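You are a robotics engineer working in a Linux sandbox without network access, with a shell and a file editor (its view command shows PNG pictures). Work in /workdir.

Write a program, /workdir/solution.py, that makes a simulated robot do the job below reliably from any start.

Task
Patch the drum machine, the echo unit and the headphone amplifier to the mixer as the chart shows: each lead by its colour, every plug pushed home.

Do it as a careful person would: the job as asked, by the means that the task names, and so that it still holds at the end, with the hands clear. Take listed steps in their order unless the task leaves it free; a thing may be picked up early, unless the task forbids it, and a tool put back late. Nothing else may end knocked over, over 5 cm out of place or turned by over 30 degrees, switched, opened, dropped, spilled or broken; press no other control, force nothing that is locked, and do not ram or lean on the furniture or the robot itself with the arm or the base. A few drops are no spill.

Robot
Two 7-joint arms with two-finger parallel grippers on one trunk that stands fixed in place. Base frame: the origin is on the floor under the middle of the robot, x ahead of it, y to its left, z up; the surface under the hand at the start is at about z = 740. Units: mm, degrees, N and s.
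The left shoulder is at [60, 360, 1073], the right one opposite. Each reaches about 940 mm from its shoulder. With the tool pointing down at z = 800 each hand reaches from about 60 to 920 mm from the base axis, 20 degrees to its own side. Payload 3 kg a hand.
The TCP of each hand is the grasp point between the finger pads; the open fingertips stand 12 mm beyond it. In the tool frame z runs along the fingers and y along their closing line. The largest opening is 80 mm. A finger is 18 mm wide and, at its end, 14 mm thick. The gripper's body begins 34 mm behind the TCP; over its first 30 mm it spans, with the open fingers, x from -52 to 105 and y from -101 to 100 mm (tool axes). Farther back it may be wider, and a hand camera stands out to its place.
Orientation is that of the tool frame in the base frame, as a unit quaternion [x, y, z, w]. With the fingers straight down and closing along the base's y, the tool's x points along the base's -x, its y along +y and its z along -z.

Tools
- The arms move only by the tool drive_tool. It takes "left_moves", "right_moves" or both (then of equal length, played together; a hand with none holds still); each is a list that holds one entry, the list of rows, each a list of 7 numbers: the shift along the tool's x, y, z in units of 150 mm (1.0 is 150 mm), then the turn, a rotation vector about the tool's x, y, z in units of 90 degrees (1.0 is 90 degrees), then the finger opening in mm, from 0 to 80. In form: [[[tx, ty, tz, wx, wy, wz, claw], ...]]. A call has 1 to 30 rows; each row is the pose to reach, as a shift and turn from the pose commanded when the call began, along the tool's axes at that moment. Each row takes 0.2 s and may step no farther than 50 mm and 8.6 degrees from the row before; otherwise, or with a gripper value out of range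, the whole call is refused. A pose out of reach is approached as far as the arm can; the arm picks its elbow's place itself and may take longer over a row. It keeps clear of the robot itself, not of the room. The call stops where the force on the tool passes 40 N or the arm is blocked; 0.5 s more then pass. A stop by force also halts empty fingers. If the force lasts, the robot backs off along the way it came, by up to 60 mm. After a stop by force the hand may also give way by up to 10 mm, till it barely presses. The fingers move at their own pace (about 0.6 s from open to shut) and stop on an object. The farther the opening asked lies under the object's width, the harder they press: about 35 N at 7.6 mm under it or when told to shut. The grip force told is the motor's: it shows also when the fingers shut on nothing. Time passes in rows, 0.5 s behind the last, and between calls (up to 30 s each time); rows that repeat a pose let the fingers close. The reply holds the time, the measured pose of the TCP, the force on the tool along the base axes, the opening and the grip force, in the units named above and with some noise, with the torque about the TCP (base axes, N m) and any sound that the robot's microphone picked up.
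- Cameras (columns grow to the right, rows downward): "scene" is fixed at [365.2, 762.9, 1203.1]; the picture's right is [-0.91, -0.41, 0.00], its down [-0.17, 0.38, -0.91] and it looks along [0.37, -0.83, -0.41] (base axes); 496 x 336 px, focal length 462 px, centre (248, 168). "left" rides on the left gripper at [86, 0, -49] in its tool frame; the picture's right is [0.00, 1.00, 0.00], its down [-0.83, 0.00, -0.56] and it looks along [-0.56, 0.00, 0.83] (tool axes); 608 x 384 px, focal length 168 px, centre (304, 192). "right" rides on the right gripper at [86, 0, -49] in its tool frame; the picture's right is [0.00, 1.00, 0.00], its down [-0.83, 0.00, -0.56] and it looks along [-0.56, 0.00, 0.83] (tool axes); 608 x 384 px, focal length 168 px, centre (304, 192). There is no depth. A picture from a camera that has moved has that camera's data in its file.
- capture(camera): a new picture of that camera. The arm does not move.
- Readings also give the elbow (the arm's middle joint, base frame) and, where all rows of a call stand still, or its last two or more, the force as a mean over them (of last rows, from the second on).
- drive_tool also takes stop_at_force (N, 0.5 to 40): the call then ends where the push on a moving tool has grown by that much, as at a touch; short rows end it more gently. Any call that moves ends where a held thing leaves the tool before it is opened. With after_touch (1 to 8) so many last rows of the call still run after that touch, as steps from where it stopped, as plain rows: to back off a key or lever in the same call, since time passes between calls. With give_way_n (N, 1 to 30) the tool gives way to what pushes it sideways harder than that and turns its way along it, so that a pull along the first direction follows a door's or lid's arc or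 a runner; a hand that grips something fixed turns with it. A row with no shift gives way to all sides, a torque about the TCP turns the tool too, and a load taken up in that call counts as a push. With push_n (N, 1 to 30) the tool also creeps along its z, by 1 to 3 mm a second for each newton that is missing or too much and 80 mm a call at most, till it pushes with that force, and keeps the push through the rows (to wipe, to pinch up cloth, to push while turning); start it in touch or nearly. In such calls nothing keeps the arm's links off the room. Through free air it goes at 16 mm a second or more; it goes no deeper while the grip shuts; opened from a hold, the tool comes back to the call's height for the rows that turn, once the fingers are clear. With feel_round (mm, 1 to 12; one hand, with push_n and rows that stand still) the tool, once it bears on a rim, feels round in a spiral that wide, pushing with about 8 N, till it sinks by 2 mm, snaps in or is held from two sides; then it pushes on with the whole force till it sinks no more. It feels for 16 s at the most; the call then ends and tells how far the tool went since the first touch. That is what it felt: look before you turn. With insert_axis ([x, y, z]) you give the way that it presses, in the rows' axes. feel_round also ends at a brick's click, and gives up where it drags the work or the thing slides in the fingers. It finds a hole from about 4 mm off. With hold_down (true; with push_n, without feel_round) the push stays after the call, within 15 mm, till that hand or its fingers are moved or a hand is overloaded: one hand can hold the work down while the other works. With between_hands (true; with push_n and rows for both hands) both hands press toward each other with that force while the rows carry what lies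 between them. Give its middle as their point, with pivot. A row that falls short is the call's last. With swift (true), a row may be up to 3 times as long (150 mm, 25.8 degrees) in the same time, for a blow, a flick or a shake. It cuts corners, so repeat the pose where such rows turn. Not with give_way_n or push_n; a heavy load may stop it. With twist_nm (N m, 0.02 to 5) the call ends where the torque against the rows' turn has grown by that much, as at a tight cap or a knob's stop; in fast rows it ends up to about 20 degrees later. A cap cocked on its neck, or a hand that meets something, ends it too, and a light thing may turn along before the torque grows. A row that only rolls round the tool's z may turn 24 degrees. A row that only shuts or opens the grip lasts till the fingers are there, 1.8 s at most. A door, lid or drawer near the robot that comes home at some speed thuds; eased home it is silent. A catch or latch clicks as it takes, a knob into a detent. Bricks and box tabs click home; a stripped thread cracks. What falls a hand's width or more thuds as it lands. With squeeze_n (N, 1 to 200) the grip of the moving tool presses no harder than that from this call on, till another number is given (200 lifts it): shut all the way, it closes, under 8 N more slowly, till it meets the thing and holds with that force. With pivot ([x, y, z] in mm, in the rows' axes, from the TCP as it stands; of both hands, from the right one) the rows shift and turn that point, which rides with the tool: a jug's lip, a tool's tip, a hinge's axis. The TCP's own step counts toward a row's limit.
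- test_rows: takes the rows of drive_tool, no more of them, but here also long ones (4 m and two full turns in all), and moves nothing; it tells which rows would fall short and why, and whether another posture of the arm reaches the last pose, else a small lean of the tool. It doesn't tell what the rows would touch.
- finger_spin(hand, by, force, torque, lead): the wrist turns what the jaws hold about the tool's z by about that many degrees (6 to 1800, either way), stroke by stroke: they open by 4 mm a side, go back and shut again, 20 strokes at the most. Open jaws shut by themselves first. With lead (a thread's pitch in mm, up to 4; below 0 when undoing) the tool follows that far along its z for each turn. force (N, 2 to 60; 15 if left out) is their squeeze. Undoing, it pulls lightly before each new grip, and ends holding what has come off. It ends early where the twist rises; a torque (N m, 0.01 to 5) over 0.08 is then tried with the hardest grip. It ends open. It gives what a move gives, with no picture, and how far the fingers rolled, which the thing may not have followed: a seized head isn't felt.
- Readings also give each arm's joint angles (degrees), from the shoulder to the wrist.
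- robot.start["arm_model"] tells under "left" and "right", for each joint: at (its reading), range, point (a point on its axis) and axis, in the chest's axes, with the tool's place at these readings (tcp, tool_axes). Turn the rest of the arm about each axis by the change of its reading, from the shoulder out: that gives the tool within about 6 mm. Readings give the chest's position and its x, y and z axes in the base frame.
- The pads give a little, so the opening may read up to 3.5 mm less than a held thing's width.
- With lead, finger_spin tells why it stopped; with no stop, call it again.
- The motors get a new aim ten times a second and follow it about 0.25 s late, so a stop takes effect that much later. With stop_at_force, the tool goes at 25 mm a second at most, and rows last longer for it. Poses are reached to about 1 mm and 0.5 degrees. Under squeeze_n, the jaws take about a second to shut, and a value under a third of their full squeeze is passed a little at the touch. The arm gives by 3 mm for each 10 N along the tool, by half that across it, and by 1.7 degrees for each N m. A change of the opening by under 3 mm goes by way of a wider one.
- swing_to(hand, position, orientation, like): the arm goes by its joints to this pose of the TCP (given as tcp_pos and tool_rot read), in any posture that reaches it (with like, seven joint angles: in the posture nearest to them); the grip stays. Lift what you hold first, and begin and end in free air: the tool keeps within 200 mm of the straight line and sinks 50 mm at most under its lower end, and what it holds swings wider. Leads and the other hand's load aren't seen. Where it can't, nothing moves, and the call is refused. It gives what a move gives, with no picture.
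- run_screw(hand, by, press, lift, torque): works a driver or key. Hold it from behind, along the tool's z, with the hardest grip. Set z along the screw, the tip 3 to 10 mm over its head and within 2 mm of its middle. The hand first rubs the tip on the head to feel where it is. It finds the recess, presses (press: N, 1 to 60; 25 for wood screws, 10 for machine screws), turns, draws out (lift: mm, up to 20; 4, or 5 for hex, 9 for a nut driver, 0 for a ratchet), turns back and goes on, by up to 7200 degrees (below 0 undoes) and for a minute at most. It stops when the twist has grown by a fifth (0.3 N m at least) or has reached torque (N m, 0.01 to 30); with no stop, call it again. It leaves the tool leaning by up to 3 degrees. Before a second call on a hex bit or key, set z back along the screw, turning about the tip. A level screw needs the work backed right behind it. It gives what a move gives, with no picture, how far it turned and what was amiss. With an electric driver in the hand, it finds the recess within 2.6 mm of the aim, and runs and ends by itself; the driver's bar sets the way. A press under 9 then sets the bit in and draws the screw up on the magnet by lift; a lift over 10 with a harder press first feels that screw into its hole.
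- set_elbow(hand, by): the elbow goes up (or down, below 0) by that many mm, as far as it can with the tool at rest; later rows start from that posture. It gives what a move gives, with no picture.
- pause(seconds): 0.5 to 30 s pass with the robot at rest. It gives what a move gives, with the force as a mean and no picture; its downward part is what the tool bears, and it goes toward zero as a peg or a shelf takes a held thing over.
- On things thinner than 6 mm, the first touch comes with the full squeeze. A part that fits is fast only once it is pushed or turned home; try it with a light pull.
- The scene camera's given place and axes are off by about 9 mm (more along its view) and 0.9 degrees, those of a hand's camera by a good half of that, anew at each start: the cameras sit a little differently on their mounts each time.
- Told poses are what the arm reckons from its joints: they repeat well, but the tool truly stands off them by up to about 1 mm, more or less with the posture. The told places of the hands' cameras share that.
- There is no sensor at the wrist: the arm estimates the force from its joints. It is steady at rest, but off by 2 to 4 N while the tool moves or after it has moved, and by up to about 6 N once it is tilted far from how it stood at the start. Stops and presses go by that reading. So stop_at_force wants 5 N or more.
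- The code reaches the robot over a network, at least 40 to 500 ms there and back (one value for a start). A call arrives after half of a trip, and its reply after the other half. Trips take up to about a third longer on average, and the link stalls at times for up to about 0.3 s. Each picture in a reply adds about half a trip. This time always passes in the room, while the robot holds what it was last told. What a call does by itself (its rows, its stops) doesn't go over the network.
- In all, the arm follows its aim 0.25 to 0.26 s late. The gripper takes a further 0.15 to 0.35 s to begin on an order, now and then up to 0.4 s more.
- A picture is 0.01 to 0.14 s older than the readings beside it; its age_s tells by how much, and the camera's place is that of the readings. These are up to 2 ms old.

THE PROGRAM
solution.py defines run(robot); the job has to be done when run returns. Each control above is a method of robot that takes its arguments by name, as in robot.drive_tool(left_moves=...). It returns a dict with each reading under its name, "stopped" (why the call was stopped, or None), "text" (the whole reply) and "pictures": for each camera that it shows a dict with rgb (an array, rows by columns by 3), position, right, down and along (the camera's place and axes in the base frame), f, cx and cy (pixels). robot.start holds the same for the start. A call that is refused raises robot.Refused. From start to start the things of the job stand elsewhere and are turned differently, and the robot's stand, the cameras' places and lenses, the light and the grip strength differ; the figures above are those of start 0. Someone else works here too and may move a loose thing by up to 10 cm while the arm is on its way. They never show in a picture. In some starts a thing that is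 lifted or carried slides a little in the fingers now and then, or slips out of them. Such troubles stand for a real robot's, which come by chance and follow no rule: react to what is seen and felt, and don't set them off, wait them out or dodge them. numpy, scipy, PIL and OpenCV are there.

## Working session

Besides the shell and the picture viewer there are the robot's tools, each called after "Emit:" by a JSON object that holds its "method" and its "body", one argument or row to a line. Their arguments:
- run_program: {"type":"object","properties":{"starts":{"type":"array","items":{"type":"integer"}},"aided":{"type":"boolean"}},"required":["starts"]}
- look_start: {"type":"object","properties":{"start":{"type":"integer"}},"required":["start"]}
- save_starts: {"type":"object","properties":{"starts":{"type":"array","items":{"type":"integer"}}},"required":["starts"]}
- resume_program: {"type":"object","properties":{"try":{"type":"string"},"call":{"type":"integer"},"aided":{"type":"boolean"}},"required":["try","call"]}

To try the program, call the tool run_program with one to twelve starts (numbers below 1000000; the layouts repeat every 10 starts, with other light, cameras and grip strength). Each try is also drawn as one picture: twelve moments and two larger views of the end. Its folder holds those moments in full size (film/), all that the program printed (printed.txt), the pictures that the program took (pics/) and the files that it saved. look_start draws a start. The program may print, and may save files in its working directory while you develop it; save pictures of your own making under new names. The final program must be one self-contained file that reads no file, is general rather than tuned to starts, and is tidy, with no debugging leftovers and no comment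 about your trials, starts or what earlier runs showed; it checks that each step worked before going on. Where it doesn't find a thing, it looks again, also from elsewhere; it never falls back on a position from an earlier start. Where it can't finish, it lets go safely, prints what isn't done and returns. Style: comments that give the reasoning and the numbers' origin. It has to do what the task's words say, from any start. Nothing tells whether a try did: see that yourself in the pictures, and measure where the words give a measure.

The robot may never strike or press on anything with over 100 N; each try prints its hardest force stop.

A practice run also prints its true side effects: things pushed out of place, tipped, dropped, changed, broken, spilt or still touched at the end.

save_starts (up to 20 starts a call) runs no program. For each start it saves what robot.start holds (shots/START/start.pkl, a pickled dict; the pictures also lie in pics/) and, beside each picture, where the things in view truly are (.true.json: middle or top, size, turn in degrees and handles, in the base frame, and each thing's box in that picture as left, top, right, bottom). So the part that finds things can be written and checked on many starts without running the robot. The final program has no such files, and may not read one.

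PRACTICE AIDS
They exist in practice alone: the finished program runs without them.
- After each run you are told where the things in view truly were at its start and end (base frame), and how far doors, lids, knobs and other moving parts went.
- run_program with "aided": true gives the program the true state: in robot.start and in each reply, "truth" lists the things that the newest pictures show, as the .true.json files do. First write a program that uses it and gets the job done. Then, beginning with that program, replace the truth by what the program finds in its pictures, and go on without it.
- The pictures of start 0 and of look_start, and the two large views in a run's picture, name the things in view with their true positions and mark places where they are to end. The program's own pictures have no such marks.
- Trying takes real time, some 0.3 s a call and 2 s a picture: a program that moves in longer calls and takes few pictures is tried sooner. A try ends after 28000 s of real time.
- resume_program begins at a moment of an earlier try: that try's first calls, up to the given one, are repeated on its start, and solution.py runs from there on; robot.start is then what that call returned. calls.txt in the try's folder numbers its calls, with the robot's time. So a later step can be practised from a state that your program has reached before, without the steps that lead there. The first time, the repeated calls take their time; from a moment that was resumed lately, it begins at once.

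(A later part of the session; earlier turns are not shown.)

```bash
cd /workdir && sed -n 272,346p src/g_job.py; cat src/d_room.py
```

```text
        if not on_barrel(arms.grip(hand, 0)):
            arms.grip(hand, 28)
            raise Trouble("the plug was not taken from the other hand")
        arms.grip(helper, 30)
        self.mark("retaken", hand, helper)
        tcp, axes = arms.pose(helper)
        arms.move(helper, tcp - 50 * axes[:, 2], step=20)
        arms.move(helper, tcp - 150 * axes[:, 2])

    def regrip(self, hand, held, rise, place):
        """A plug from the desk lies across the fingers. The other hand holds its pin while this one
        comes again from behind. The pin is turned a quarter in between, so that each hand's closing
        centres it in one direction."""
        arms, helper, side = self.arms, OTHER[hand], SIDE[hand]
        yaw = HANDING * side
        plug = Plug(place, -tool(yaw, 90 - TIP_UP)[:, 2])
        slant = np.degrees(np.arctan2(held.axis[0], held.axis[2]))
        # The helper's camera keeps to the side where the first hand's camera is not.
        if slant < 0:
            showing, holding = tool(yaw, -90 - TIP_UP - slant), tool(yaw, 90 - TIP_UP)
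        else:
            showing, holding = tool(yaw + 180, 90 + TIP_UP - slant), tool(yaw + 180, TIP_UP - 90)
        turned, behind = tool(yaw, 90 - TIP_UP) @ turn(UP, -90 * side), from_behind(plug.axis, UP)
        shown = place - showing @ held.middle
        way = arms.path(hand, [within_reach(hand, p, arms.pose(hand)[1]) for p in rise] + [(shown, showing)], 28)
        arms.follow({hand: [within_reach(hand, *pose) for pose in way[2:-1:3]] + way[-1:]}, step=30)
        if not on_barrel(arms.width(hand)):
            raise Trouble("the plug slipped out")
        arms.opening[helper] = 30.0
        arms.follow({helper: [(plug.at(150), holding), (plug.at(80), holding)]})
        plug.middle = arms.pose(hand)[0] + arms.pose(hand)[1] @ held.middle
        self.mark("shown", hand, helper)
        gap = self.pinch(helper, plug.at(BARREL + 12), holding, plug.axis)
        arms.grip(hand, 40)
        self.mark("vise", hand, helper)
        vise, clear = arms.pose(helper)[0], plug.at(-95) + 110 * UP
        arms.follow({hand: [within_reach(hand, *pose) for pose in (
            (shown - 45 * showing[:, 2], showing), (clear, showing), (clear, behind))]})
        arms.move(helper, vise, turned)
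        self.retake(hand, Plug(arms.pose(helper)[0] - (BARREL + 12 + gap) * plug.axis, plug.axis), behind)

    def pinch(self, hand, tcp, axes, axis):
        """Shut on a pin; at tcp the fingers would touch the barrel's face. Returns their likely gap to it."""
        arms, opening = self.arms, self.arms.opening[hand]
        # If the fingers shut on the barrel's edge, the plug sticks out farther than thought.
        for gap in (2.5, 6.0, 10.0):
            arms.move(hand, tcp + gap * axis, axes, step=14)
            arms.settle(hand, tcp + gap * axis, axes)
            if 1.2 < arms.grip(hand, 0) < 6:
                return max(gap - 2, 2.5)
            missed = arms.width(hand) <= 1.2
            arms.grip(hand, opening)
            if missed:
                break
        raise Trouble("the second hand missed the pin")

    def find_hanging(self, hand, colour, near):
        """With the camera level with the plug and looking away from the robot, the plain wall is behind it."""
        arms, side, views = self.arms, -SIDE[hand], []
        arms.opening[hand] = 80.0
        for sight, yaw in ((20, 65), (56, 78)):
            axes = tool(side * yaw, -80)
            tcp = near - 135 * heading(side * sight) + 5 * UP - axes @ CAMERA
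            arms.move(hand, tcp, axes)
            if not views:
                # The swing of the hanging lead dies down to a third each second or so.
                arms.call("pause", seconds=3)
            views.append(arms.look(hand))
        plugs = find_plugs(views, self.room.boxes, colour, near - 55, near + 55, least=0.5)
        self.mark("plans", plugs=plugs, plans=[])
        if not plugs:
            raise Trouble(f"the hanging {colour} plug is not in sight")
        return plugs[0]

    def catch(self, hand, colour):


# ---------------------------------------------------------------- the chart and the desk's edge

class Chart:
    """The sheet on its stand: the middle of its lower edge, and its turn."""
    SIZE, LEAN = (420.0, 310.0), 27.0

    def __init__(self, foot, yaw):
        self.foot, self.yaw = np.array(foot, float), yaw

    def distance(self, points):
        """From the wedge of sheet and stand; below 0 inside it."""
        q = (np.asarray(points, float) - self.foot) @ turn(UP, self.yaw)
        tilted = q @ turn([0, 1, 0], self.LEAN)
        d = np.stack([-tilted[..., 0], np.abs(q[..., 1]) - self.SIZE[0] / 2, tilted[..., 2] - self.SIZE[1]], -1)
        return np.linalg.norm(np.maximum(d, 0), axis=-1) + np.minimum(d.max(-1), 0)


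def find_chart(views, boxes):
    """The sheet's lower edge is where the wood ends in all views of the desk's level."""
    xs, ys = np.arange(800.0, 1100, 2), np.arange(-500.0, 500, 2)
    papers = []
    for view in views:
        rgb = view.rgb / view.white
        paper = ramp(np.linalg.norm(hue(rgb), axis=-1), 0.25, 0.15) * ramp(view.grey, 60, 90)
        papers.append(cv2.morphologyEx(paper.astype(np.float32), cv2.MORPH_CLOSE, np.ones((5, 5))))
    paper = agreed(seen_in(views, boxes, None, papers, grid(xs, ys, [DESK + 2])[:, :, 0]), 0.2)
    best = (0.0, None)
    half = int(Chart.SIZE[0] / 4)
    for yaw in np.arange(-25.0, 25.1, 1.0):
        shear = -np.tan(np.radians(yaw))
        square = ndimage.affine_transform(paper, [[1, shear], [0, 1]], offset=(-shear * len(ys) / 2, 0), order=1)
        edge = ndimage.correlate1d(square, [-1, -1, -1, 1, 1, 1], axis=0) / 3
        merit = ndimage.uniform_filter1d(edge, int(2 * half * np.cos(np.radians(yaw))), axis=1)
        i, j = np.unravel_index(merit.argmax(), merit.shape)
        if merit[i, j] > best[0]:
            best = (merit[i, j], Chart([xs[i] - 1 + shear * ys[j], ys[j], DESK], yaw))
    return best[1] if best[0] > 0.3 else None


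def find_desk_edge(views, boxes):
    """The x of the desk's front edge: the step in brightness that lies at the same place in all views."""
    front = min(box.middle[0] for box in boxes.values()) - BOX_DEPTH / 2
    xs = np.arange(front - 120, front + 30)
    points = grid(xs, np.arange(-450.0, 450, 10), [DESK])[:, :, 0]
    rows = seen_in(views, boxes, None, [np.log(v.grey + 10) for v in views], points)
    steps = np.clip(rows[:, 4:] - rows[:, :-4], -0.4, 0.4)
    return xs[2 + agreed(np.moveaxis(steps, 1, 2).reshape(-1, len(xs) - 4), 20).argmax()]


class Room:
    """What the hands have to keep clear of."""

    def __init__(self, boxes, chart, edge):
        self.boxes, self.chart, self.edge = boxes, chart, edge
        self.plugged = {}  # (box, label): colour

    def jack(self, key):
        return self.boxes[key[0]].jack(key[1])

    def back(self):
        """The x of the hindmost corner of any box."""
        return max(box.corners()[:, 0].max() for box in self.boxes.values())

    def clearance(self, points):
        """From the chart, the casings, their knobs and the plugs that stand in them."""
        gaps = [self.chart.distance(points)]
        for box in self.boxes.values():
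            # Knobs and keys stand 14 mm high on the front third of each panel.
            knobs = np.linalg.norm(np.maximum(np.abs(box.local(points) - [-45, 0, 0]) - [23, box.half[1], 15], 0), axis=-1)
            gaps += [box.distance(points), knobs]
        for key in self.plugged:
            d = points - self.jack(key)
            gaps.append(np.linalg.norm(d - np.clip(d[..., 2:], 0, 2 * BARREL + RELIEF) * UP, axis=-1) - BARREL_RADIUS)
        return np.min(gaps, 0)

    def arched(self, point):
        """Whether a patched lead may hang over this place: the cables lean back by up to 160 mm."""
        ends = {}
        for key, colour in self.plugged.items():
            ends.setdefault(colour, []).append(self.jack(key)[1])
        return point[0] > self.back() - 50 and any(min(ys) - 25 < point[1] < max(ys) + 25 for ys in ends.values() if len(ys) > 1)

    def track(self, box, views, lost=False):
        """A box is loose: put it where its open jacks show now. It stays unless another pose explains more of them.
        A knob or a letter can pass for one jack, so one alone moves the box far only if it is lost."""
        labels = [label for label in box.panel["jacks"] if (box.name, label) not in self.plugged]
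        holes = [centre_jack(view, hole, 3.0) for view in views
                 for hole in find_jacks(view, box.middle[2], box.middle, (170, 230))
                 if panel_name(view, hole, hole - heading(box.yaw)) == box.name]
        holes = np.array([hole for hole in holes if hole is not None]).reshape(-1, 3)

        def explained(pose):
            gaps = {label: np.linalg.norm(holes - pose.jack(label), axis=1) for label in labels}
            return {label: holes[gap.argmin()] for label, gap in gaps.items() if (gap < 6).any()}

        poses = [box] + [Box(box.name, hole - turn(UP, yaw) @ [*box.panel["jacks"][label], 0], yaw)
                         for hole in holes for label in labels for yaw in box.yaw + np.arange(-30, 31, 6)]
        best = max(poses, key=lambda pose: len(explained(pose)) - np.linalg.norm(pose.middle - box.middle) / 200
                   - abs(pose.yaw - box.yaw) / 100)
        if len(explained(best)) > 1:
            best = fit_box(box.name, explained(best))
        elif np.linalg.norm(best.middle - box.middle) > 15 and not lost:
            return
        box.middle, box.yaw = best.middle, best.yaw
```

```bash
cd /workdir && cat src/f_grasp.py src/e_arms.py
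```

```text
# ---------------------------------------------------------------- choosing a grasp

class Grasp:
    """A pose of the hand about a plug. held is the plug in the tool's axes once the fingers have shut."""

    def __init__(self, plug, yaw, pitch, roll, spare):
        self.plug, self.axes = plug, tool(bearing(plug.axis) + yaw, pitch, roll)
        self.opening = 22.0 + 30 * abs(np.sin(np.radians(yaw)))
        # The pads go as deep over the barrel as the desk allows, with some to spare.
        self.tcp = plug.middle - 3.0 * self.axes[:, 2]
        self.tcp[2] = max(self.tcp[2], DESK + spare - (finger_points(self.opening) @ self.axes[2]).min())
        across = self.axes[:, 1] * [1, 1, 0]
        self.tcp += across * (self.axes[:, 1] @ (plug.middle - self.tcp)) / (across @ across)
        # The plug turns into line with the closing fingers; they stay 2 mm behind the barrel's face.
        line = np.cross(self.axes[:, 1], unit(np.cross(plug.axis, across)))
        axis = unit(line @ self.axes) * np.sign(line @ plug.axis)
        tips = np.array([[-9.0, 0, 12], [9, 0, 12]])
        ahead = ((tips - (plug.middle - self.tcp) @ self.axes) @ axis).max()
        self.tcp -= self.axes @ axis * max(ahead - BARREL + 2, 0)
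        self.held = Plug((plug.middle - self.tcp) @ self.axes * [1, 0, 1], axis)
        # How far the pads reach past the barrel's axis.
        self.bite = ((tips - self.held.middle) @ [-axis[2], 0, axis[0]] * np.sign(axis[0])).max()


def choose_grasp(room, hand, plug, clutter=None, spare=1.5):
    """The least awkward grasp that is in reach and clear of the room, with its cost; or None."""
    tilt = np.degrees(np.arcsin(-plug.axis[2]))
    options = []
    for turned, twist, lean, roll in itertools.product(
            (0, 180), (0, 8, -8, 16, -16, 24, -24), range(-40, 41, 10), (0, 4, -4, 8, -8)):
        # The hand leans back over the cable by at most 45 degrees, or the cable meets the palm. With the
        # camera over the pin it has to lean, to leave room for the second hand.
        back, least = tilt + lean, 12 if turned else -5
        if least <= back <= 45:
            cost = (twist / 12) ** 2 + ((back - least - 8) / 22) ** 2 + (lean / 40) ** 2 + (roll / 5) ** 2 + turned / 150
            options.append((cost, turned + twist, lean if turned else -lean, roll))
    best = None
    for cost, yaw, pitch, roll in sorted(options):
        if best and cost > best[0]:
            break
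        grasp = Grasp(plug, yaw, pitch, roll, spare)
        if grasp.bite < min(2.5, 5.6 - spare) or not in_reach(hand, grasp.tcp, grasp.axes):
            continue
        gap = arm_gap(room, hand, grasp.tcp, grasp.axes, grasp.opening)
        if gap > 4:
            cost += max(12 - gap, 0) / 4 + (6 * clutter(grasp.tcp, grasp.axes, grasp.opening) if clutter else 0)
            if not best or cost < best[0]:
                best = (cost, grasp)
    return best


def clutter_measure(views, boxes, colour):
    """A measure, 0 to 1, of how much of other leads lies where the fingers come down and close."""
    others = [np.max([m for name, m in colour_maps(v).items() if name != colour], 0) for v in views]
    corner, step = np.array([500.0, -800.0, DESK + 4]), 2.0
    points = corner + step * grid(np.arange(250), np.arange(800), [0])[:, :, 0]
    leads = ramp(agreed(seen_in(views, boxes, None, others, points)), 0.3, 0.8)

    def measure(tcp, axes, opening, width=9.0):
        ys = np.arange(9, opening / 2 + 16, 2)
        spots = tcp + grid(np.linspace(-width, width, 5), np.append(ys, -ys), [12]).reshape(-1, 3) @ axes.T
        found = np.sort(ndimage.map_coordinates(leads, ((spots - corner) / step)[:, :2].T, order=1))
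        return found[-len(found) // 6:].mean()
    return measure


def crowded(views, boxes, colour, plug):
    """Whether close views show another lead where the fingers close. The plug's own shadow passes for black."""
    for other in set(LEAD_COLOURS) - {colour}:
        outs = np.arange(11.5 if other == "black" else 8.5, 24, 2)
        spots = plug.at(np.linspace(-9, 9, 4))[:, None] + np.multiply.outer([*outs, *-outs], unit(np.cross(UP, plug.axis)))
        spots[..., 2] = DESK + 3
        shown = agreed(seen_in(views, boxes, None, [colour_maps(v)[other] for v in views], spots), 0.01)
        if np.sort(shown, 0)[-2:].mean(0).max() > 0.5:
            return True
    return False


def run_up(room, hand, grasp, others):
    """Where the fingers can come down without landing on another plug: at the grasp, or else beyond the pin."""
    tips = finger_points(grasp.opening)
    tips = tips[tips[:, 2] > 0] @ grasp.axes.T
    spots = np.array([plug.at(np.arange(-18, 26, 4)) for plug in others]).reshape(-1, 1, 3)
    for way in range(0, 101, 10):
        tcp = grasp.tcp + way * heading(bearing(grasp.plug.axis))
        if (np.all(np.linalg.norm((tcp + tips - spots)[..., :2], axis=-1) > BARREL_RADIUS + 2)
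                and in_reach(hand, tcp, grasp.axes) and arm_gap(room, hand, tcp, grasp.axes, grasp.opening) > 4):
            return tcp
    return grasp.tcp


def finger_pose(tips, axes, height):
    """The pose with the shut fingertips over a place, and their lowest corner at that height."""
    tcp = tips - 12 * axes[:, 2]
    return np.array([*tcp[:2], height - (finger_points(0) @ axes[2]).min()]), axes


def choose_stroke(room, hand, plugs):
    """A sideways stroke of the shut fingers that brings a plug to where it can be gripped, as a list of poses."""
    def stroke(point, push, way, height):
        # The fingers slant no more than they must to reach, with the camera on their upper side.
        for yaw in bearing(push) + np.array([0, 180]):
            poses = []
            for tips in point + np.multiply.outer(np.linspace(-19, way - 19, 4), push):
                slants = (finger_pose(tips, tool(yaw, pitch), height) for pitch in range(0, 43, 6))
                poses += itertools.islice((pose for pose in slants if in_reach(hand, *pose)
                                           and arm_gap(room, hand, pose[0] + 5 * UP, pose[1], 0) > 4), 1)
            if len(poses) == 4:
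                return poses
        return None

    def at_barrel(angles, along):
        for way, angle, plug in itertools.product((25, 50, 75, 100), angles, plugs):
            push = heading(bearing(plug.axis) + angle)
            found = stroke(plug.at(along), push, way + 10, plug.middle[2] - 4)
            if found and choose_grasp(room, hand, Plug(plug.middle + (way - 8) * push, plug.axis)):
                return found
        return None

    def at_cable():
        # The plug follows its cable. That is thin, so the fingertips brush the desk.
        for along, way, plug in itertools.product((-50, -80, -115, -150), (110, 80, 50), plugs):
            push = unit(np.cross(UP, plug.axis))
            push *= np.sign(push[0] * (room.back() + 70 - plug.middle[0]))
            found = stroke(plug.at(along) - 5 * push, push, way, DESK - 3)
            if found:
                return found
        return None

    return at_barrel((90, -90), -4) or at_cable() or at_barrel((135, -135, 180), 22)


# ---------------------------------------------------------------- the arms

def shoulder(hand):
    return np.array([60.0, 360.0 * SIDE[hand], 1073.0])


def forearm(hand, tcp, axes):
    """The wrist's middle, and the direction from there to the elbow when that is on top.

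    From the arm model: the last axis starts 207 mm behind the TCP and 88 mm beside the wrist,
    and the two links are 327 and 393 mm long.
    """
    along = axes[:, 2]
    home = shoulder(hand) - (tcp - 207 * along)
    wrist = tcp - 207 * along + 88 * unit(home - along * (home @ along))
    reach, home = np.linalg.norm(shoulder(hand) - wrist), unit(shoulder(hand) - wrist)
    bend = np.arccos(np.clip((reach ** 2 + 393 ** 2 - 327 ** 2) / (2 * 393 * reach), -1, 1))
    return wrist, home * np.cos(bend) + unit(UP - home * home[2]) * np.sin(bend)


def posture(hand, tcp, axes):
    """The wrist's distance from the shoulder (719 at most) and the last joint's angle (-209 to 119)."""
    wrist, to_elbow = forearm(hand, tcp, axes)
    joint = SIDE[hand] * np.degrees(np.arctan2(to_elbow @ axes[:, 1], to_elbow @ axes[:, 0]))
    return np.linalg.norm(shoulder(hand) - wrist), (joint + 225) % 360 - 225


def in_reach(hand, tcp, axes):
    reach, joint = posture(hand, tcp, axes)
    return reach < 713 and -194 < joint < 104


def within_reach(hand, tcp, axes):
    """A pose on the way, drawn toward the shoulder and turned off the last joint's stops as far as need be."""
    tcp = np.array(tcp, float)
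    for _ in range(200):
        reach, joint = posture(hand, tcp, axes)
        if reach < 712:
            break
        tcp += 4 * unit((shoulder(hand) - tcp) * [1, 1, 0])
    return tcp, axes @ turn(UP, SIDE[hand] * (joint - np.clip(joint, -200, 110)))


def lean_and_yaw(hand, axes, joint):
    """Tool axes as a lean (rotation vector) from straight down, after a yaw that counts turns as the last joint does."""
    lean = unit(np.cross(-UP, axes[:, 2])) * np.arccos(np.clip(-axes[2, 2], -1, 1))
    yaw = bearing(-Rotation.from_rotvec(-lean).apply(axes[:, 0]))
    return np.append(np.degrees(lean), yaw + 360 * np.round((SIDE[hand] * joint - yaw) / 360))


def between(start, end, step):
    """Poses on a straight line from start to end, each given as (place, lean and yaw); a row may turn 8.6 degrees."""
    def turns(count):
        now = np.linspace(start[1], end[1], count + 1)
        return Rotation.from_rotvec(now[:, :3], degrees=True) * Rotation.from_matrix([tool(yaw) for yaw in now[:, 3]])

    fine = turns(20)
    angle = 20 * np.degrees((fine[:-1].inv() * fine[1:]).magnitude().max())
    count = int(np.ceil(max(np.linalg.norm(end[0] - start[0]) / step, angle / 8, 1e-6)))
    return list(zip(np.linspace(start[0], end[0], count + 1), turns(count).as_matrix()))[1:]


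def finger_points(opening):
    return np.concatenate([grid([-9, 0, 9], s * (opening / 2 + np.array(ys)), [z]).reshape(-1, 3)
                           for s in (-1, 1) for ys, z in (([0, 7, 14], 12), ([0, 16], -4), ([8, 24], -20), ([30], -31))])


CAMERA = np.array([86.0, 0.0, -49.0])
# The hand's outline in its own axes: palm, the block opposite the camera, the camera, the wrist.
BODY_POINTS = np.concatenate([
    grid([-20, 20], np.linspace(-101, 101, 15), [-35, -60, -90]).reshape(-1, 3),
    grid([-52, -36], [-22, 0, 22], [-43, -80]).reshape(-1, 3),
    [(x, y, z) for y in (-14, 14) for x, z in ((96, -51), (110, -71), (75, -62), (50, -80))],
    [55 * heading(a) - z * UP for a in range(0, 360, 30) for z in (115, 160, 210)]])


def arm_gap(room, hand, tcp, axes, opening):
    """How far hand and forearm stay from the room. The fingers' place is known 2 mm better than the rest."""
    body, fingers = (tcp + points @ axes.T for points in (BODY_POINTS, finger_points(opening)))
    wrist, to_elbow = forearm(hand, tcp, axes)
    # The forearm is a row of balls 120 mm thick. Its end is wider, and dips when the wrist bends sideways.
    balls = wrist + np.multiply.outer([0, 50, 100, 160], to_elbow)
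    radius = 60 + 35 * abs(unit(np.cross(to_elbow, axes[:, 2]))[2])
    return min(room.clearance(body).min(), body[:, 2].min() - DESK, room.clearance(fingers).min() + 2,
               room.clearance(balls).min() - radius)


class Arms:
    """The robot's two arms and hand cameras."""

    def __init__(self, robot):
        self.robot, self.told = robot, dict(robot.start)
        self.opening = dict.fromkeys(HANDS, 80.0)
        self.mounts = dict.fromkeys(HANDS, np.zeros(6))
        self.whites = dict.fromkeys(HANDS, np.ones(3, np.float32))

    def call(self, control, **arguments):
        try:
            reply = getattr(self.robot, control)(**arguments)
        except self.robot.Refused as refusal:
            raise Trouble(f"{control} was refused: {refusal}") from None
        self.told.update(reply)
        return reply

    def pose(self, hand):
        return np.array(self.told[hand + "_tcp_pos"]), Rotation.from_quat(self.told[hand + "_tool_rot"]).as_matrix()

    def joints(self, hand):
        return self.told[hand + "_joint angles"]

    def width(self, hand):
        return self.told[hand + "_grip_width"]

    def look(self, hand):
        picture = self.call("capture", camera=hand)["pictures"][hand]
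        view = View(picture, hand, *self.pose(hand), self.width(hand), self.mounts[hand])
        view.white = self.whites[hand]
        return view

    def rows(self, hand, poses):
        tcp, axes = self.pose(hand)
        return [[[*map(float, (p - tcp) @ axes / 150),
                  *map(float, Rotation.from_matrix(axes.T @ r).as_rotvec(degrees=True) / 90), self.opening[hand]]
                 for p, r in poses]]

    def drive(self, paths, **options):
        """One call that takes each hand through its poses."""
        count = max(map(len, paths.values()))
        moves = {hand + "_moves": self.rows(hand, poses + poses[-1:] * (count - len(poses)))
                 for hand, poses in paths.items()}
        return self.call("drive_tool", **moves, **options)

    def path(self, hand, corners, step):
        tcp, axes = self.pose(hand)
        stops = [(tcp, lean_and_yaw(hand, axes, self.joints(hand)[6]))]
        stops += [(p, lean_and_yaw(hand, r, posture(hand, p, r)[1])) for p, r in corners]
        return [pose for a, b in zip(stops, stops[1:]) for pose in between(a, b, step)]

    def misses(self, hand, tcp, axes):
        """Whether the tool is more than 10 mm or 8 degrees from that pose."""
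        here, now = self.pose(hand)
        return np.linalg.norm(here - tcp) > 10 or np.trace(now.T @ axes) < 2.98

    def follow(self, corners, step=36.0):
        """Take each hand through its list of corner poses; raises Trouble if it is stopped or falls short."""
        paths = {hand: self.path(hand, poses, step) for hand, poses in corners.items()}
        count = max(map(len, paths.values()))
        paths = {hand: [poses[(k + 1) * len(poses) // (count + 1)] for k in range(count)] for hand, poses in paths.items()}
        # Up to 22 rows keep a call's whole turn under 180 degrees.
        for first in range(0, count, 22):
            part = {hand: poses[first:first + 22] for hand, poses in paths.items()}
            stopped = self.drive(part)["stopped"]
            for hand, poses in part.items():
                # Rows count from the commanded pose, which a push leaves some way from the measured one.
                if not stopped and self.misses(hand, *poses[-1]):
                    stopped = self.drive({hand: self.path(hand, poses[-1:], step)[:22]})["stopped"]
                if stopped or self.misses(hand, *poses[-1]):
                    raise Trouble(stopped or f"the {hand} hand fell short of {poses[-1][0].round()}")

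    def move(self, hand, tcp, axes=None, step=36.0):
        self.follow({hand: [(np.asarray(tcp, float), self.pose(hand)[1] if axes is None else axes)]}, step)

    def settle(self, hand, tcp, axes, within=0.5):
        """Friction in the joints leaves the tool up to a millimetre or two off; nudge it to the place."""
        for _ in range(4):
            if np.linalg.norm(self.pose(hand)[0] - tcp) > within:
                self.move(hand, tcp, axes)

    def swing(self, hand, tcp, axes, like):
        self.call("swing_to", hand=hand, position=list(map(float, tcp)), like=like,
                  orientation=list(map(float, Rotation.from_matrix(axes).as_quat())))

    def feel(self, hand, shift, force, step=2.0):
        """Shift slowly, up to a touch of that force. The stop comes 0.25 s late: at 10 mm/s, some 8 N later."""
        tcp, axes = self.pose(hand)
        count = int(np.clip(np.ceil(np.linalg.norm(shift) / step), 1, 30))
        return self.drive({hand: [(tcp + shift * (k + 1) / count, axes) for k in range(count)]}, stop_at_force=force)

    def grip(self, hand, opening):
        """Set the fingers, and tell how wide they stay."""
        self.opening[hand] = float(opening)
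        for _ in range(3):
            if not self.drive({hand: [self.pose(hand)] * 3})["stopped"]:
                break
        return self.width(hand)
```

```bash
cd /workdir && cat src/a_base.py src/c_leads.py
```

```text
"""Patch the drum machine, the echo unit and the headphone amplifier to the mixer."""
import itertools

import cv2
import numpy as np
from scipy import ndimage
from scipy.optimize import least_squares, minimize
from scipy.spatial.transform import Rotation

UP = np.array([0.0, 0.0, 1.0])
HANDS = ("left", "right")
SIDE = {"left": 1.0, "right": -1.0}
OTHER = {"left": "right", "right": "left"}
DESK = 740.0


class Trouble(Exception):
    """A step did not work; the caller looks afresh and tries again."""


# ---------------------------------------------------------------- geometry

def unit(v):
    v = np.asarray(v, float)
    return v / np.maximum(np.linalg.norm(v, axis=-1, keepdims=True), 1e-9)


def turn(axis, degrees):
    return Rotation.from_rotvec(unit(axis) * np.radians(degrees)).as_matrix()


def heading(degrees):
    return np.array([np.cos(np.radians(degrees)), np.sin(np.radians(degrees)), 0.0])


def bearing(v):
    return np.degrees(np.arctan2(v[1], v[0]))


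def tool(yaw, pitch=0.0, roll=0.0):
    """Tool axes. All zero: fingers down, camera on the robot's side. Pitch above 0 raises the camera."""
    return turn(UP, yaw) @ np.diag([-1.0, 1.0, -1.0]) @ turn([0, 1, 0], pitch) @ turn([1, 0, 0], roll)


def grid(*axes):
    return np.stack(np.meshgrid(*axes, indexing="ij"), -1)


class View:
    """A picture with its camera's place, corrected by the camera's measured mounting error."""

    def __init__(self, picture, hand, tcp, axes, opening, mount):
        self.rgb = np.asarray(picture["rgb"], np.float32)
        self.grey = self.rgb.mean(2)
        self.f, self.centre = picture["f"], np.array([picture["cx"], picture["cy"]], float)
        self.told_eye = np.array(picture["position"], float)
        self.told_axes = np.column_stack([picture["right"], picture["down"], picture["along"]]).astype(float)
        self.hand, self.tcp, self.tool, self.opening = hand, tcp, axes, opening
        self.white = np.ones(3, np.float32)
        self.remount(mount)

    def remount(self, mount):
        """mount: shift (mm) and turn (degrees) of the camera along its own axes."""
        self.cache = {}
        self.eye = self.told_eye + self.told_axes @ mount[:3]
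        self.axes = self.told_axes @ Rotation.from_rotvec(mount[3:], degrees=True).as_matrix()

    def project(self, points):
        """Pixel places (the first pixel's middle is 0); far outside for what lies behind the camera."""
        q = (np.asarray(points, float) - self.eye) @ self.axes
        uv = self.centre - 0.5 + self.f * q[..., :2] / np.maximum(q[..., 2:], 1.0)
        return np.where(q[..., 2:] > 1.0, uv, -999.0)

    def ray(self, uv):
        xy = (np.asarray(uv, float) + 0.5 - self.centre) / self.f
        return unit(np.concatenate([xy, np.ones_like(xy[..., :1])], -1) @ self.axes.T)

    def on_level(self, uv, z):
        d = self.ray(uv)
        return self.eye + d * ((z - self.eye[2]) / np.minimum(d[..., 2], -1e-3))[..., None]

    def sample(self, image, points, outside=0.0):
        """The image's values where these points of the room show."""
        uv = np.clip(self.project(points), -999, 9999).astype(np.float32)
        count = uv[..., 0].size
        flat = np.pad(uv.reshape(-1, 2), ((0, -count % 256), (0, 0))).reshape(-1, 256, 2)
        out = cv2.remap(image, flat, None, cv2.INTER_LINEAR, borderValue=(outside,) * 4)
        return out.reshape((-1,) + image.shape[2:])[:count].reshape(uv.shape[:-1] + image.shape[2:])

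    def sees(self, points, margin=4):
        uv = self.project(points)
        size = np.array(self.rgb.shape[1::-1])
        return np.all((uv > margin) & (uv < size - 1 - margin), -1)


# ---------------------------------------------------------------- the leads in the pictures

# Colours as they show when the jacks' metal collars are made neutral.
LEAD_COLOURS = {
    "red": (160, 40, 36), "orange": (180, 92, 24), "yellow": (185, 155, 24), "green": (36, 112, 52),
    "blue": (44, 76, 150), "purple": (92, 48, 128), "pink": (200, 116, 148), "black": (50, 49, 48)}
ROOM_COLOURS = {
    "wood": (145, 108, 70), "glossy wood": (150, 126, 106), "mixer": (84, 90, 102), "echo unit": (30, 104, 100),
    "wall": (150, 154, 118)}

# A plug along its axis, from the barrel's middle toward the pin (mm).
BARREL, BARREL_RADIUS, PIN, RELIEF = 12.5, 5.9, 15.0, 10.0
LYING = DESK + 6.0


class Plug:
    def __init__(self, middle, axis, score=1.0):
        self.middle, self.axis, self.score = np.array(middle, float), unit(axis), score

    def at(self, along):
        return self.middle + np.multiply.outer(along, self.axis)


def hue(rgb):
    """Colour without brightness; the offset keeps the grain of dark pixels down."""
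    logs = np.log(np.asarray(rgb, np.float32) + 12.0)
    return logs - logs.mean(-1, keepdims=True)


def pixel_rays(view):
    if "rays" not in view.cache:
        rows, columns = view.rgb.shape[:2]
        view.cache["rays"] = view.ray(grid(np.arange(rows), np.arange(columns))[..., ::-1]).astype(np.float32)
    return view.cache["rays"]


def sight_range(view, boxes):
    """For each pixel, how far it can see before the view's own hand or a box is in the way."""
    if "range" not in view.cache:
        far = np.full(view.rgb.shape[:2], 2000.0, np.float32)
        for box in boxes.values():
            rays, eye = pixel_rays(view) @ turn(UP, box.yaw).astype(np.float32), box.local(view.eye)
            with np.errstate(divide="ignore", invalid="ignore"):
                planes = [(np.float32(b - eye)) / rays for b in ([*-box.half - 1, -60], [*box.half + 1, 1])]
            enter, leave = np.minimum(*planes).max(-1), np.maximum(*planes).min(-1)
            far = np.where((enter < leave) & (enter > 0), np.minimum(far, enter), far)
        gap = view.opening / 2
        parts = [grid([-24, 24], [-108, 108], [-33, -45])]
        for s in (-1, 1):
            parts.append(grid([-11, 11], [s * (gap - 1), s * (gap + 16)], [-12, 14]))
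            parts.append(np.concatenate([grid([-12, 12], [s * (gap + 2), s * (gap + 18)], [-10]),
                                         grid([-14, 14], [s * (gap + 8), s * (gap + 30)], [-38])]))
        for part in parts:
            outline = view.project(view.tcp + part.reshape(-1, 3) @ view.tool.T)
            cv2.fillConvexPoly(far, cv2.convexHull(outline.round().astype(np.int32)), 0.0)
        far[[0, 1, -2, -1]] = far[:, [0, 1, -2, -1]] = 0
        view.cache["range"] = far
    return view.cache["range"]


def ramp(value, zero, one):
    return np.clip((value - zero) / (one - zero), 0, 1)


def on_wood(rgb, fits):
    """For each lead, the share of each pixel that it covers on the desk; and where there is desk."""
    woody = (fits["wood"] > 0.35).astype(np.float32)
    wood = np.array(ROOM_COLOURS["wood"], np.float32)
    if woody.sum() > 2000:
        wood = unit(np.median(rgb[woody > 0], 0)) * np.linalg.norm(wood)
    # Light and exposure vary, so brightness is judged against the wood close by.
    woody = np.maximum(woody, fits["glossy wood"] > 0.7)
    wood_near = cv2.blur(woody, (35, 35))
    relative = rgb * (wood_near[..., None] + 1e-3) / (cv2.blur(rgb * woody[..., None], (35, 35)) + 1e-3 * wood)
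    red, blue = relative[..., 0], relative[..., 2]
    blends = {}
    for name, colour in LEAD_COLOURS.items():
        # A pixel is a blend of lead and wood, each in unknown shade, and lies in their plane.
        parts = rgb @ np.linalg.pinv(np.array([colour, wood])).astype(np.float32)
        share = parts[..., 0] / np.maximum(parts.sum(-1), 1e-3)
        astray = rgb @ unit(np.cross(colour, wood)) / (np.linalg.norm(rgb, axis=-1) + 30)
        blend = ramp(share, 0.08, 0.9) * ramp(share, 1.9, 1.5)
        # Some blends share a hue: purple with pink, blue with black, orange with shaded wood. Brightness differs.
        if name == "black":
            blend = ramp(red, 0.88, 0.45) * ramp(share, -0.25, 0.35) * ramp(blue, 1.7, 1.4)
        elif name in ("orange", "yellow"):
            blend *= np.maximum(ramp(red, 0.8, 1.0), ramp(share, 0.6, 0.9))
        elif name == "pink":
            blend *= ramp(red, 0.8, 0.95)
        elif name != "red":
            blend *= ramp(red, 1.05, 0.9) * (ramp(blue, 0.95, 1.2) if name == "blue" else 1)
        blend *= ramp(np.abs(astray) - 0.05 * np.clip(share, 0, 1), 0.04, 0.01)
        if name not in ("black", "orange"):
            # A facet that mirrors a lamp pales, but keeps its place on the colour wheel. Orange has
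            # the wood's place, and yellow is so near it that it has to outshine the wood in all channels.
            own = unit(colour - np.mean(colour))
            chroma, off = rgb @ own, np.abs(rgb @ unit(np.cross(own, [1, 1, 1])))
            shine, slack = (relative.min(-1), 2) if name == "yellow" else (relative.max(-1), 6)
            gloss = ramp(shine, 1.05, 1.22) * ramp(chroma, 8, 16) * ramp(off - 0.1 * chroma, slack + 4, slack)
            blend = np.maximum(blend, np.minimum(gloss, cv2.erode(np.maximum(blend, gloss), None)))
        blends[name] = blend
    return blends, wood_near > 0.2


def colour_maps(view):
    """For each lead, a picture of the share of each pixel that it covers."""
    if "colours" not in view.cache:
        rgb = cv2.GaussianBlur(view.rgb / view.white, (0, 0), 0.6) + 1
        hues = hue(rgb)
        fits = {n: np.exp(-((hues - hue(c)) ** 2).sum(-1) / (2 * 0.13 ** 2))
                for n, c in {**LEAD_COLOURS, **ROOM_COLOURS}.items()}
        total = sum(fits.values()) + 1e-3
        maps = {name: fits[name] / total * (name != "black") for name in LEAD_COLOURS}
        if view.axes[2, 2] > 0:
            # Looking up, the wall is behind the plug. Black has a third of its brightness, a pin over half.
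            wall = cv2.morphologyEx(rgb[..., 1], cv2.MORPH_CLOSE, np.ones((35, 35)))
            maps["black"] = ramp(rgb[..., 1] / wall, 0.68, 0.42)
        else:
            blends, desk = on_wood(rgb, fits)
            maps = {name: np.where(desk, blends[name], maps[name]) for name in maps}
        view.cache["colours"] = {name: image.astype(np.float32) for name, image in maps.items()}
    return view.cache["colours"]


def range_for(view, boxes, colour):
    """As sight_range, but black does not show against the casings at all."""
    far = sight_range(view, boxes)
    return np.where(far < 1999, 0, far).astype(np.float32) if colour == "black" else far


def seen_in(views, boxes, colour, images, points):
    """The images' values at points of the room, one row for each view; NaN where it cannot see."""
    rows = []
    for view, image in zip(views, images):
        clear = view.sample(range_for(view, boxes, colour), points) > np.linalg.norm(points - view.eye, axis=-1) - 2
        rows.append(np.where(clear, view.sample(image, points), np.nan))
    return np.array(rows)


def agreed(rows, doubt=0.5):
    """The mean over the views that see a point, drawn toward zero where they are few."""
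    return np.nansum(rows, 0) / (np.isfinite(rows).sum(0) + doubt)


def plug_outline(eye, rays, middle, axis):
    """How far (mm) each ray passes outside a plug's coloured parts, and where along the plug."""
    cos = rays @ axis
    sin = np.sqrt(np.maximum(1 - cos ** 2, 0.01))
    across = np.abs(np.cross(axis, rays) @ (middle - eye)) / sin
    along = (cos * (rays @ (middle - eye)) - axis @ (middle - eye)) / sin ** 2
    outside = []
    for start, end, radius in ((-BARREL, BARREL, BARREL_RADIUS), (-BARREL - RELIEF, 0, 3.2), (-45, 0, 2.0)):
        cap = np.sqrt(np.maximum(radius ** 2 - across ** 2, 0)) * np.abs(cos)
        outside.append(np.maximum(across - radius, np.maximum(start - along, along - end) * sin - cap))
    return np.min(outside, 0), along


def fit_plug(views, boxes, colour, plug, lying=False):
    """Lay a plug's outline over the colour in all views. Its score is 1 for a full match."""
    for _ in range(2):
        patches = []
        for view in views:
            distance = np.linalg.norm(plug.middle - view.eye)
            if distance > 420 or not view.sees(plug.middle):
                continue
            u, v = view.project(plug.middle).round().astype(int)
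            half, step = int(50 * view.f / distance) + 4, 1 + int(110 / distance)
            window = np.s_[max(v - half, 0):v + half:step, max(u - half, 0):u + half:step]
            rays = pixel_rays(view)[window].reshape(-1, 3)
            outside, along = plug_outline(view.eye, rays, plug.middle, plug.axis)
            near = (outside < 6) & (along > -34)
            near |= plug_outline(view.eye, rays, plug.at(BARREL), plug.axis)[0] < 2
            use = near & (range_for(view, boxes, colour)[window].ravel() > distance - 8)
            if (use & (outside < 0)).sum() > 0.5 * (near & (outside < 0)).sum() + 4:
                shown = colour_maps(view)[colour][window].ravel()[use]
                patches.append((view.eye, rays[use], shown, 0.6 * distance / view.f))
        if len(patches) < 2:
            return Plug(plug.middle, plug.axis, 0.0)
        side = unit(np.cross(UP, plug.axis) + [1e-3, 0, 0])

        def pose(x, old=plug, side=side):
            if lying:
                return np.array([*old.middle[:2] + x[:2], LYING]), heading(bearing(old.axis) + 3 * x[2])
            return old.middle + x[:3], unit(old.axis + (x[3] * side + x[4] * np.cross(old.axis, side)) / 20)

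        def drawn(x, patches=patches):
            return np.concatenate([0.5 - 0.5 * np.tanh(plug_outline(eye, rays, *pose(x))[0] / (2 * blur))
                                   for eye, rays, _, blur in patches])

        shown = np.concatenate([patch[2] for patch in patches])
        x = least_squares(lambda x: np.append(drawn(x) - shown, 0.03 * x), np.zeros(3 if lying else 5),
                          max_nfev=12, xtol=1e-2, ftol=1e-3).x
        plug = Plug(*pose(x), 1 - ((drawn(x) - shown) ** 2).sum() / (drawn(x) ** 2).sum())
    return plug


def guess_plug(views, boxes, colour, near, lying):
    """The plug's rough pose, by trying a few marks of its shape in many places and directions."""
    step, half = 1.5, 48
    corner = near - half
    room = corner + step * grid(*[np.arange(2 * half / step + 1)] * 3)
    if lying:
        corner[2], room = LYING, room[:, :, :1] * [1, 1, 0] + LYING * UP
    shown = agreed(seen_in(views, boxes, colour, [colour_maps(v)[colour] for v in views], room))
    # along, across, weight: the colour fills the barrel, runs on as the cable, and ends at the pin.
    marks = np.array([(a, b, 1.0) for a in (-10, -3, 3, 10) for b in (-3.5, 3.5)]
                     + [(a, 0, 1.5) for a in (-17, -24, -31)] + [(a, b, -1.0) for a in (19, 25) for b in (-3, 3)]
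                     + [(a, b, -0.7) for a in (-8, 0, 8) for b in (-10, 10)]
                     + [(a, b, -0.7) for a in (-19, -27) for b in (-7, 7)])
    tilts = np.radians([0] if lying else [0, -25, 25, -50, 50, -75])
    axes = np.array([heading(a) * np.cos(t) + UP * np.sin(t) for t in tilts for a in range(0, 360, 10)])
    spots = marks[:, :1] * axes[:, None] + marks[:, 1:2] * unit(np.cross(UP, axes))[:, None]
    shifts = np.arange(-10, 11, 2.5)
    middles = near + grid(shifts, shifts, [LYING - near[2]] if lying else shifts[::2]).reshape(-1, 3)
    cells = ((middles[:, None, None] + spots - corner) / step).round().astype(int)
    merit = shown[tuple(np.moveaxis(cells, -1, 0))] @ marks[:, 2] - 0.8 * np.abs(axes[:, 2])
    i, j = np.unravel_index(merit.argmax(), merit.shape)
    return Plug(middles[i], axes[j])


def find_plugs(views, boxes, colour, low, high, most=3, least=0.7):
    """The plugs of a colour in the room between the corners low and high, best first."""
    # A barrel shows as a patch three times as thick as the cable.
    thick = [cv2.distanceTransform((colour_maps(v)[colour] > 0.45).astype(np.uint8), cv2.DIST_L2, 3) / v.f
             for v in views]
    points = grid(*[np.arange(a, b + 1, step) for a, b, step in zip(low, high, (3.0, 3.0, 5.0))]).reshape(-1, 3)
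    radii = seen_in(views, boxes, colour, thick, points) * [np.linalg.norm(points - v.eye, axis=1) for v in views]
    merit = agreed(ramp(radii, 2.5, 6.0) * ramp(radii, 16, 11), 1.0)
    plugs = []
    for _ in range(most):
        if merit.max() < 0.15:
            break
        near = points[merit.argmax()]
        plug = fit_plug(views, boxes, colour, guess_plug(views, boxes, colour, near, False))
        if near[2] < LYING + 18:
            # Height and tilt show less well than the rest, and most plugs lie flat on the desk.
            flat = fit_plug(views, boxes, colour, guess_plug(views, boxes, colour, near, True), True)
            if flat.score > plug.score - 0.025 or plug.at(np.array([-BARREL, BARREL]))[:, 2].min() < LYING - 1.5:
                plug = flat
        merit[np.linalg.norm(points - near, axis=1) < 30] = 0
        if plug.score > least and all(np.linalg.norm(plug.middle - p.middle) > 20 for p in plugs):
            plugs.append(plug)
    return sorted(plugs, key=lambda p: -p.score)
```

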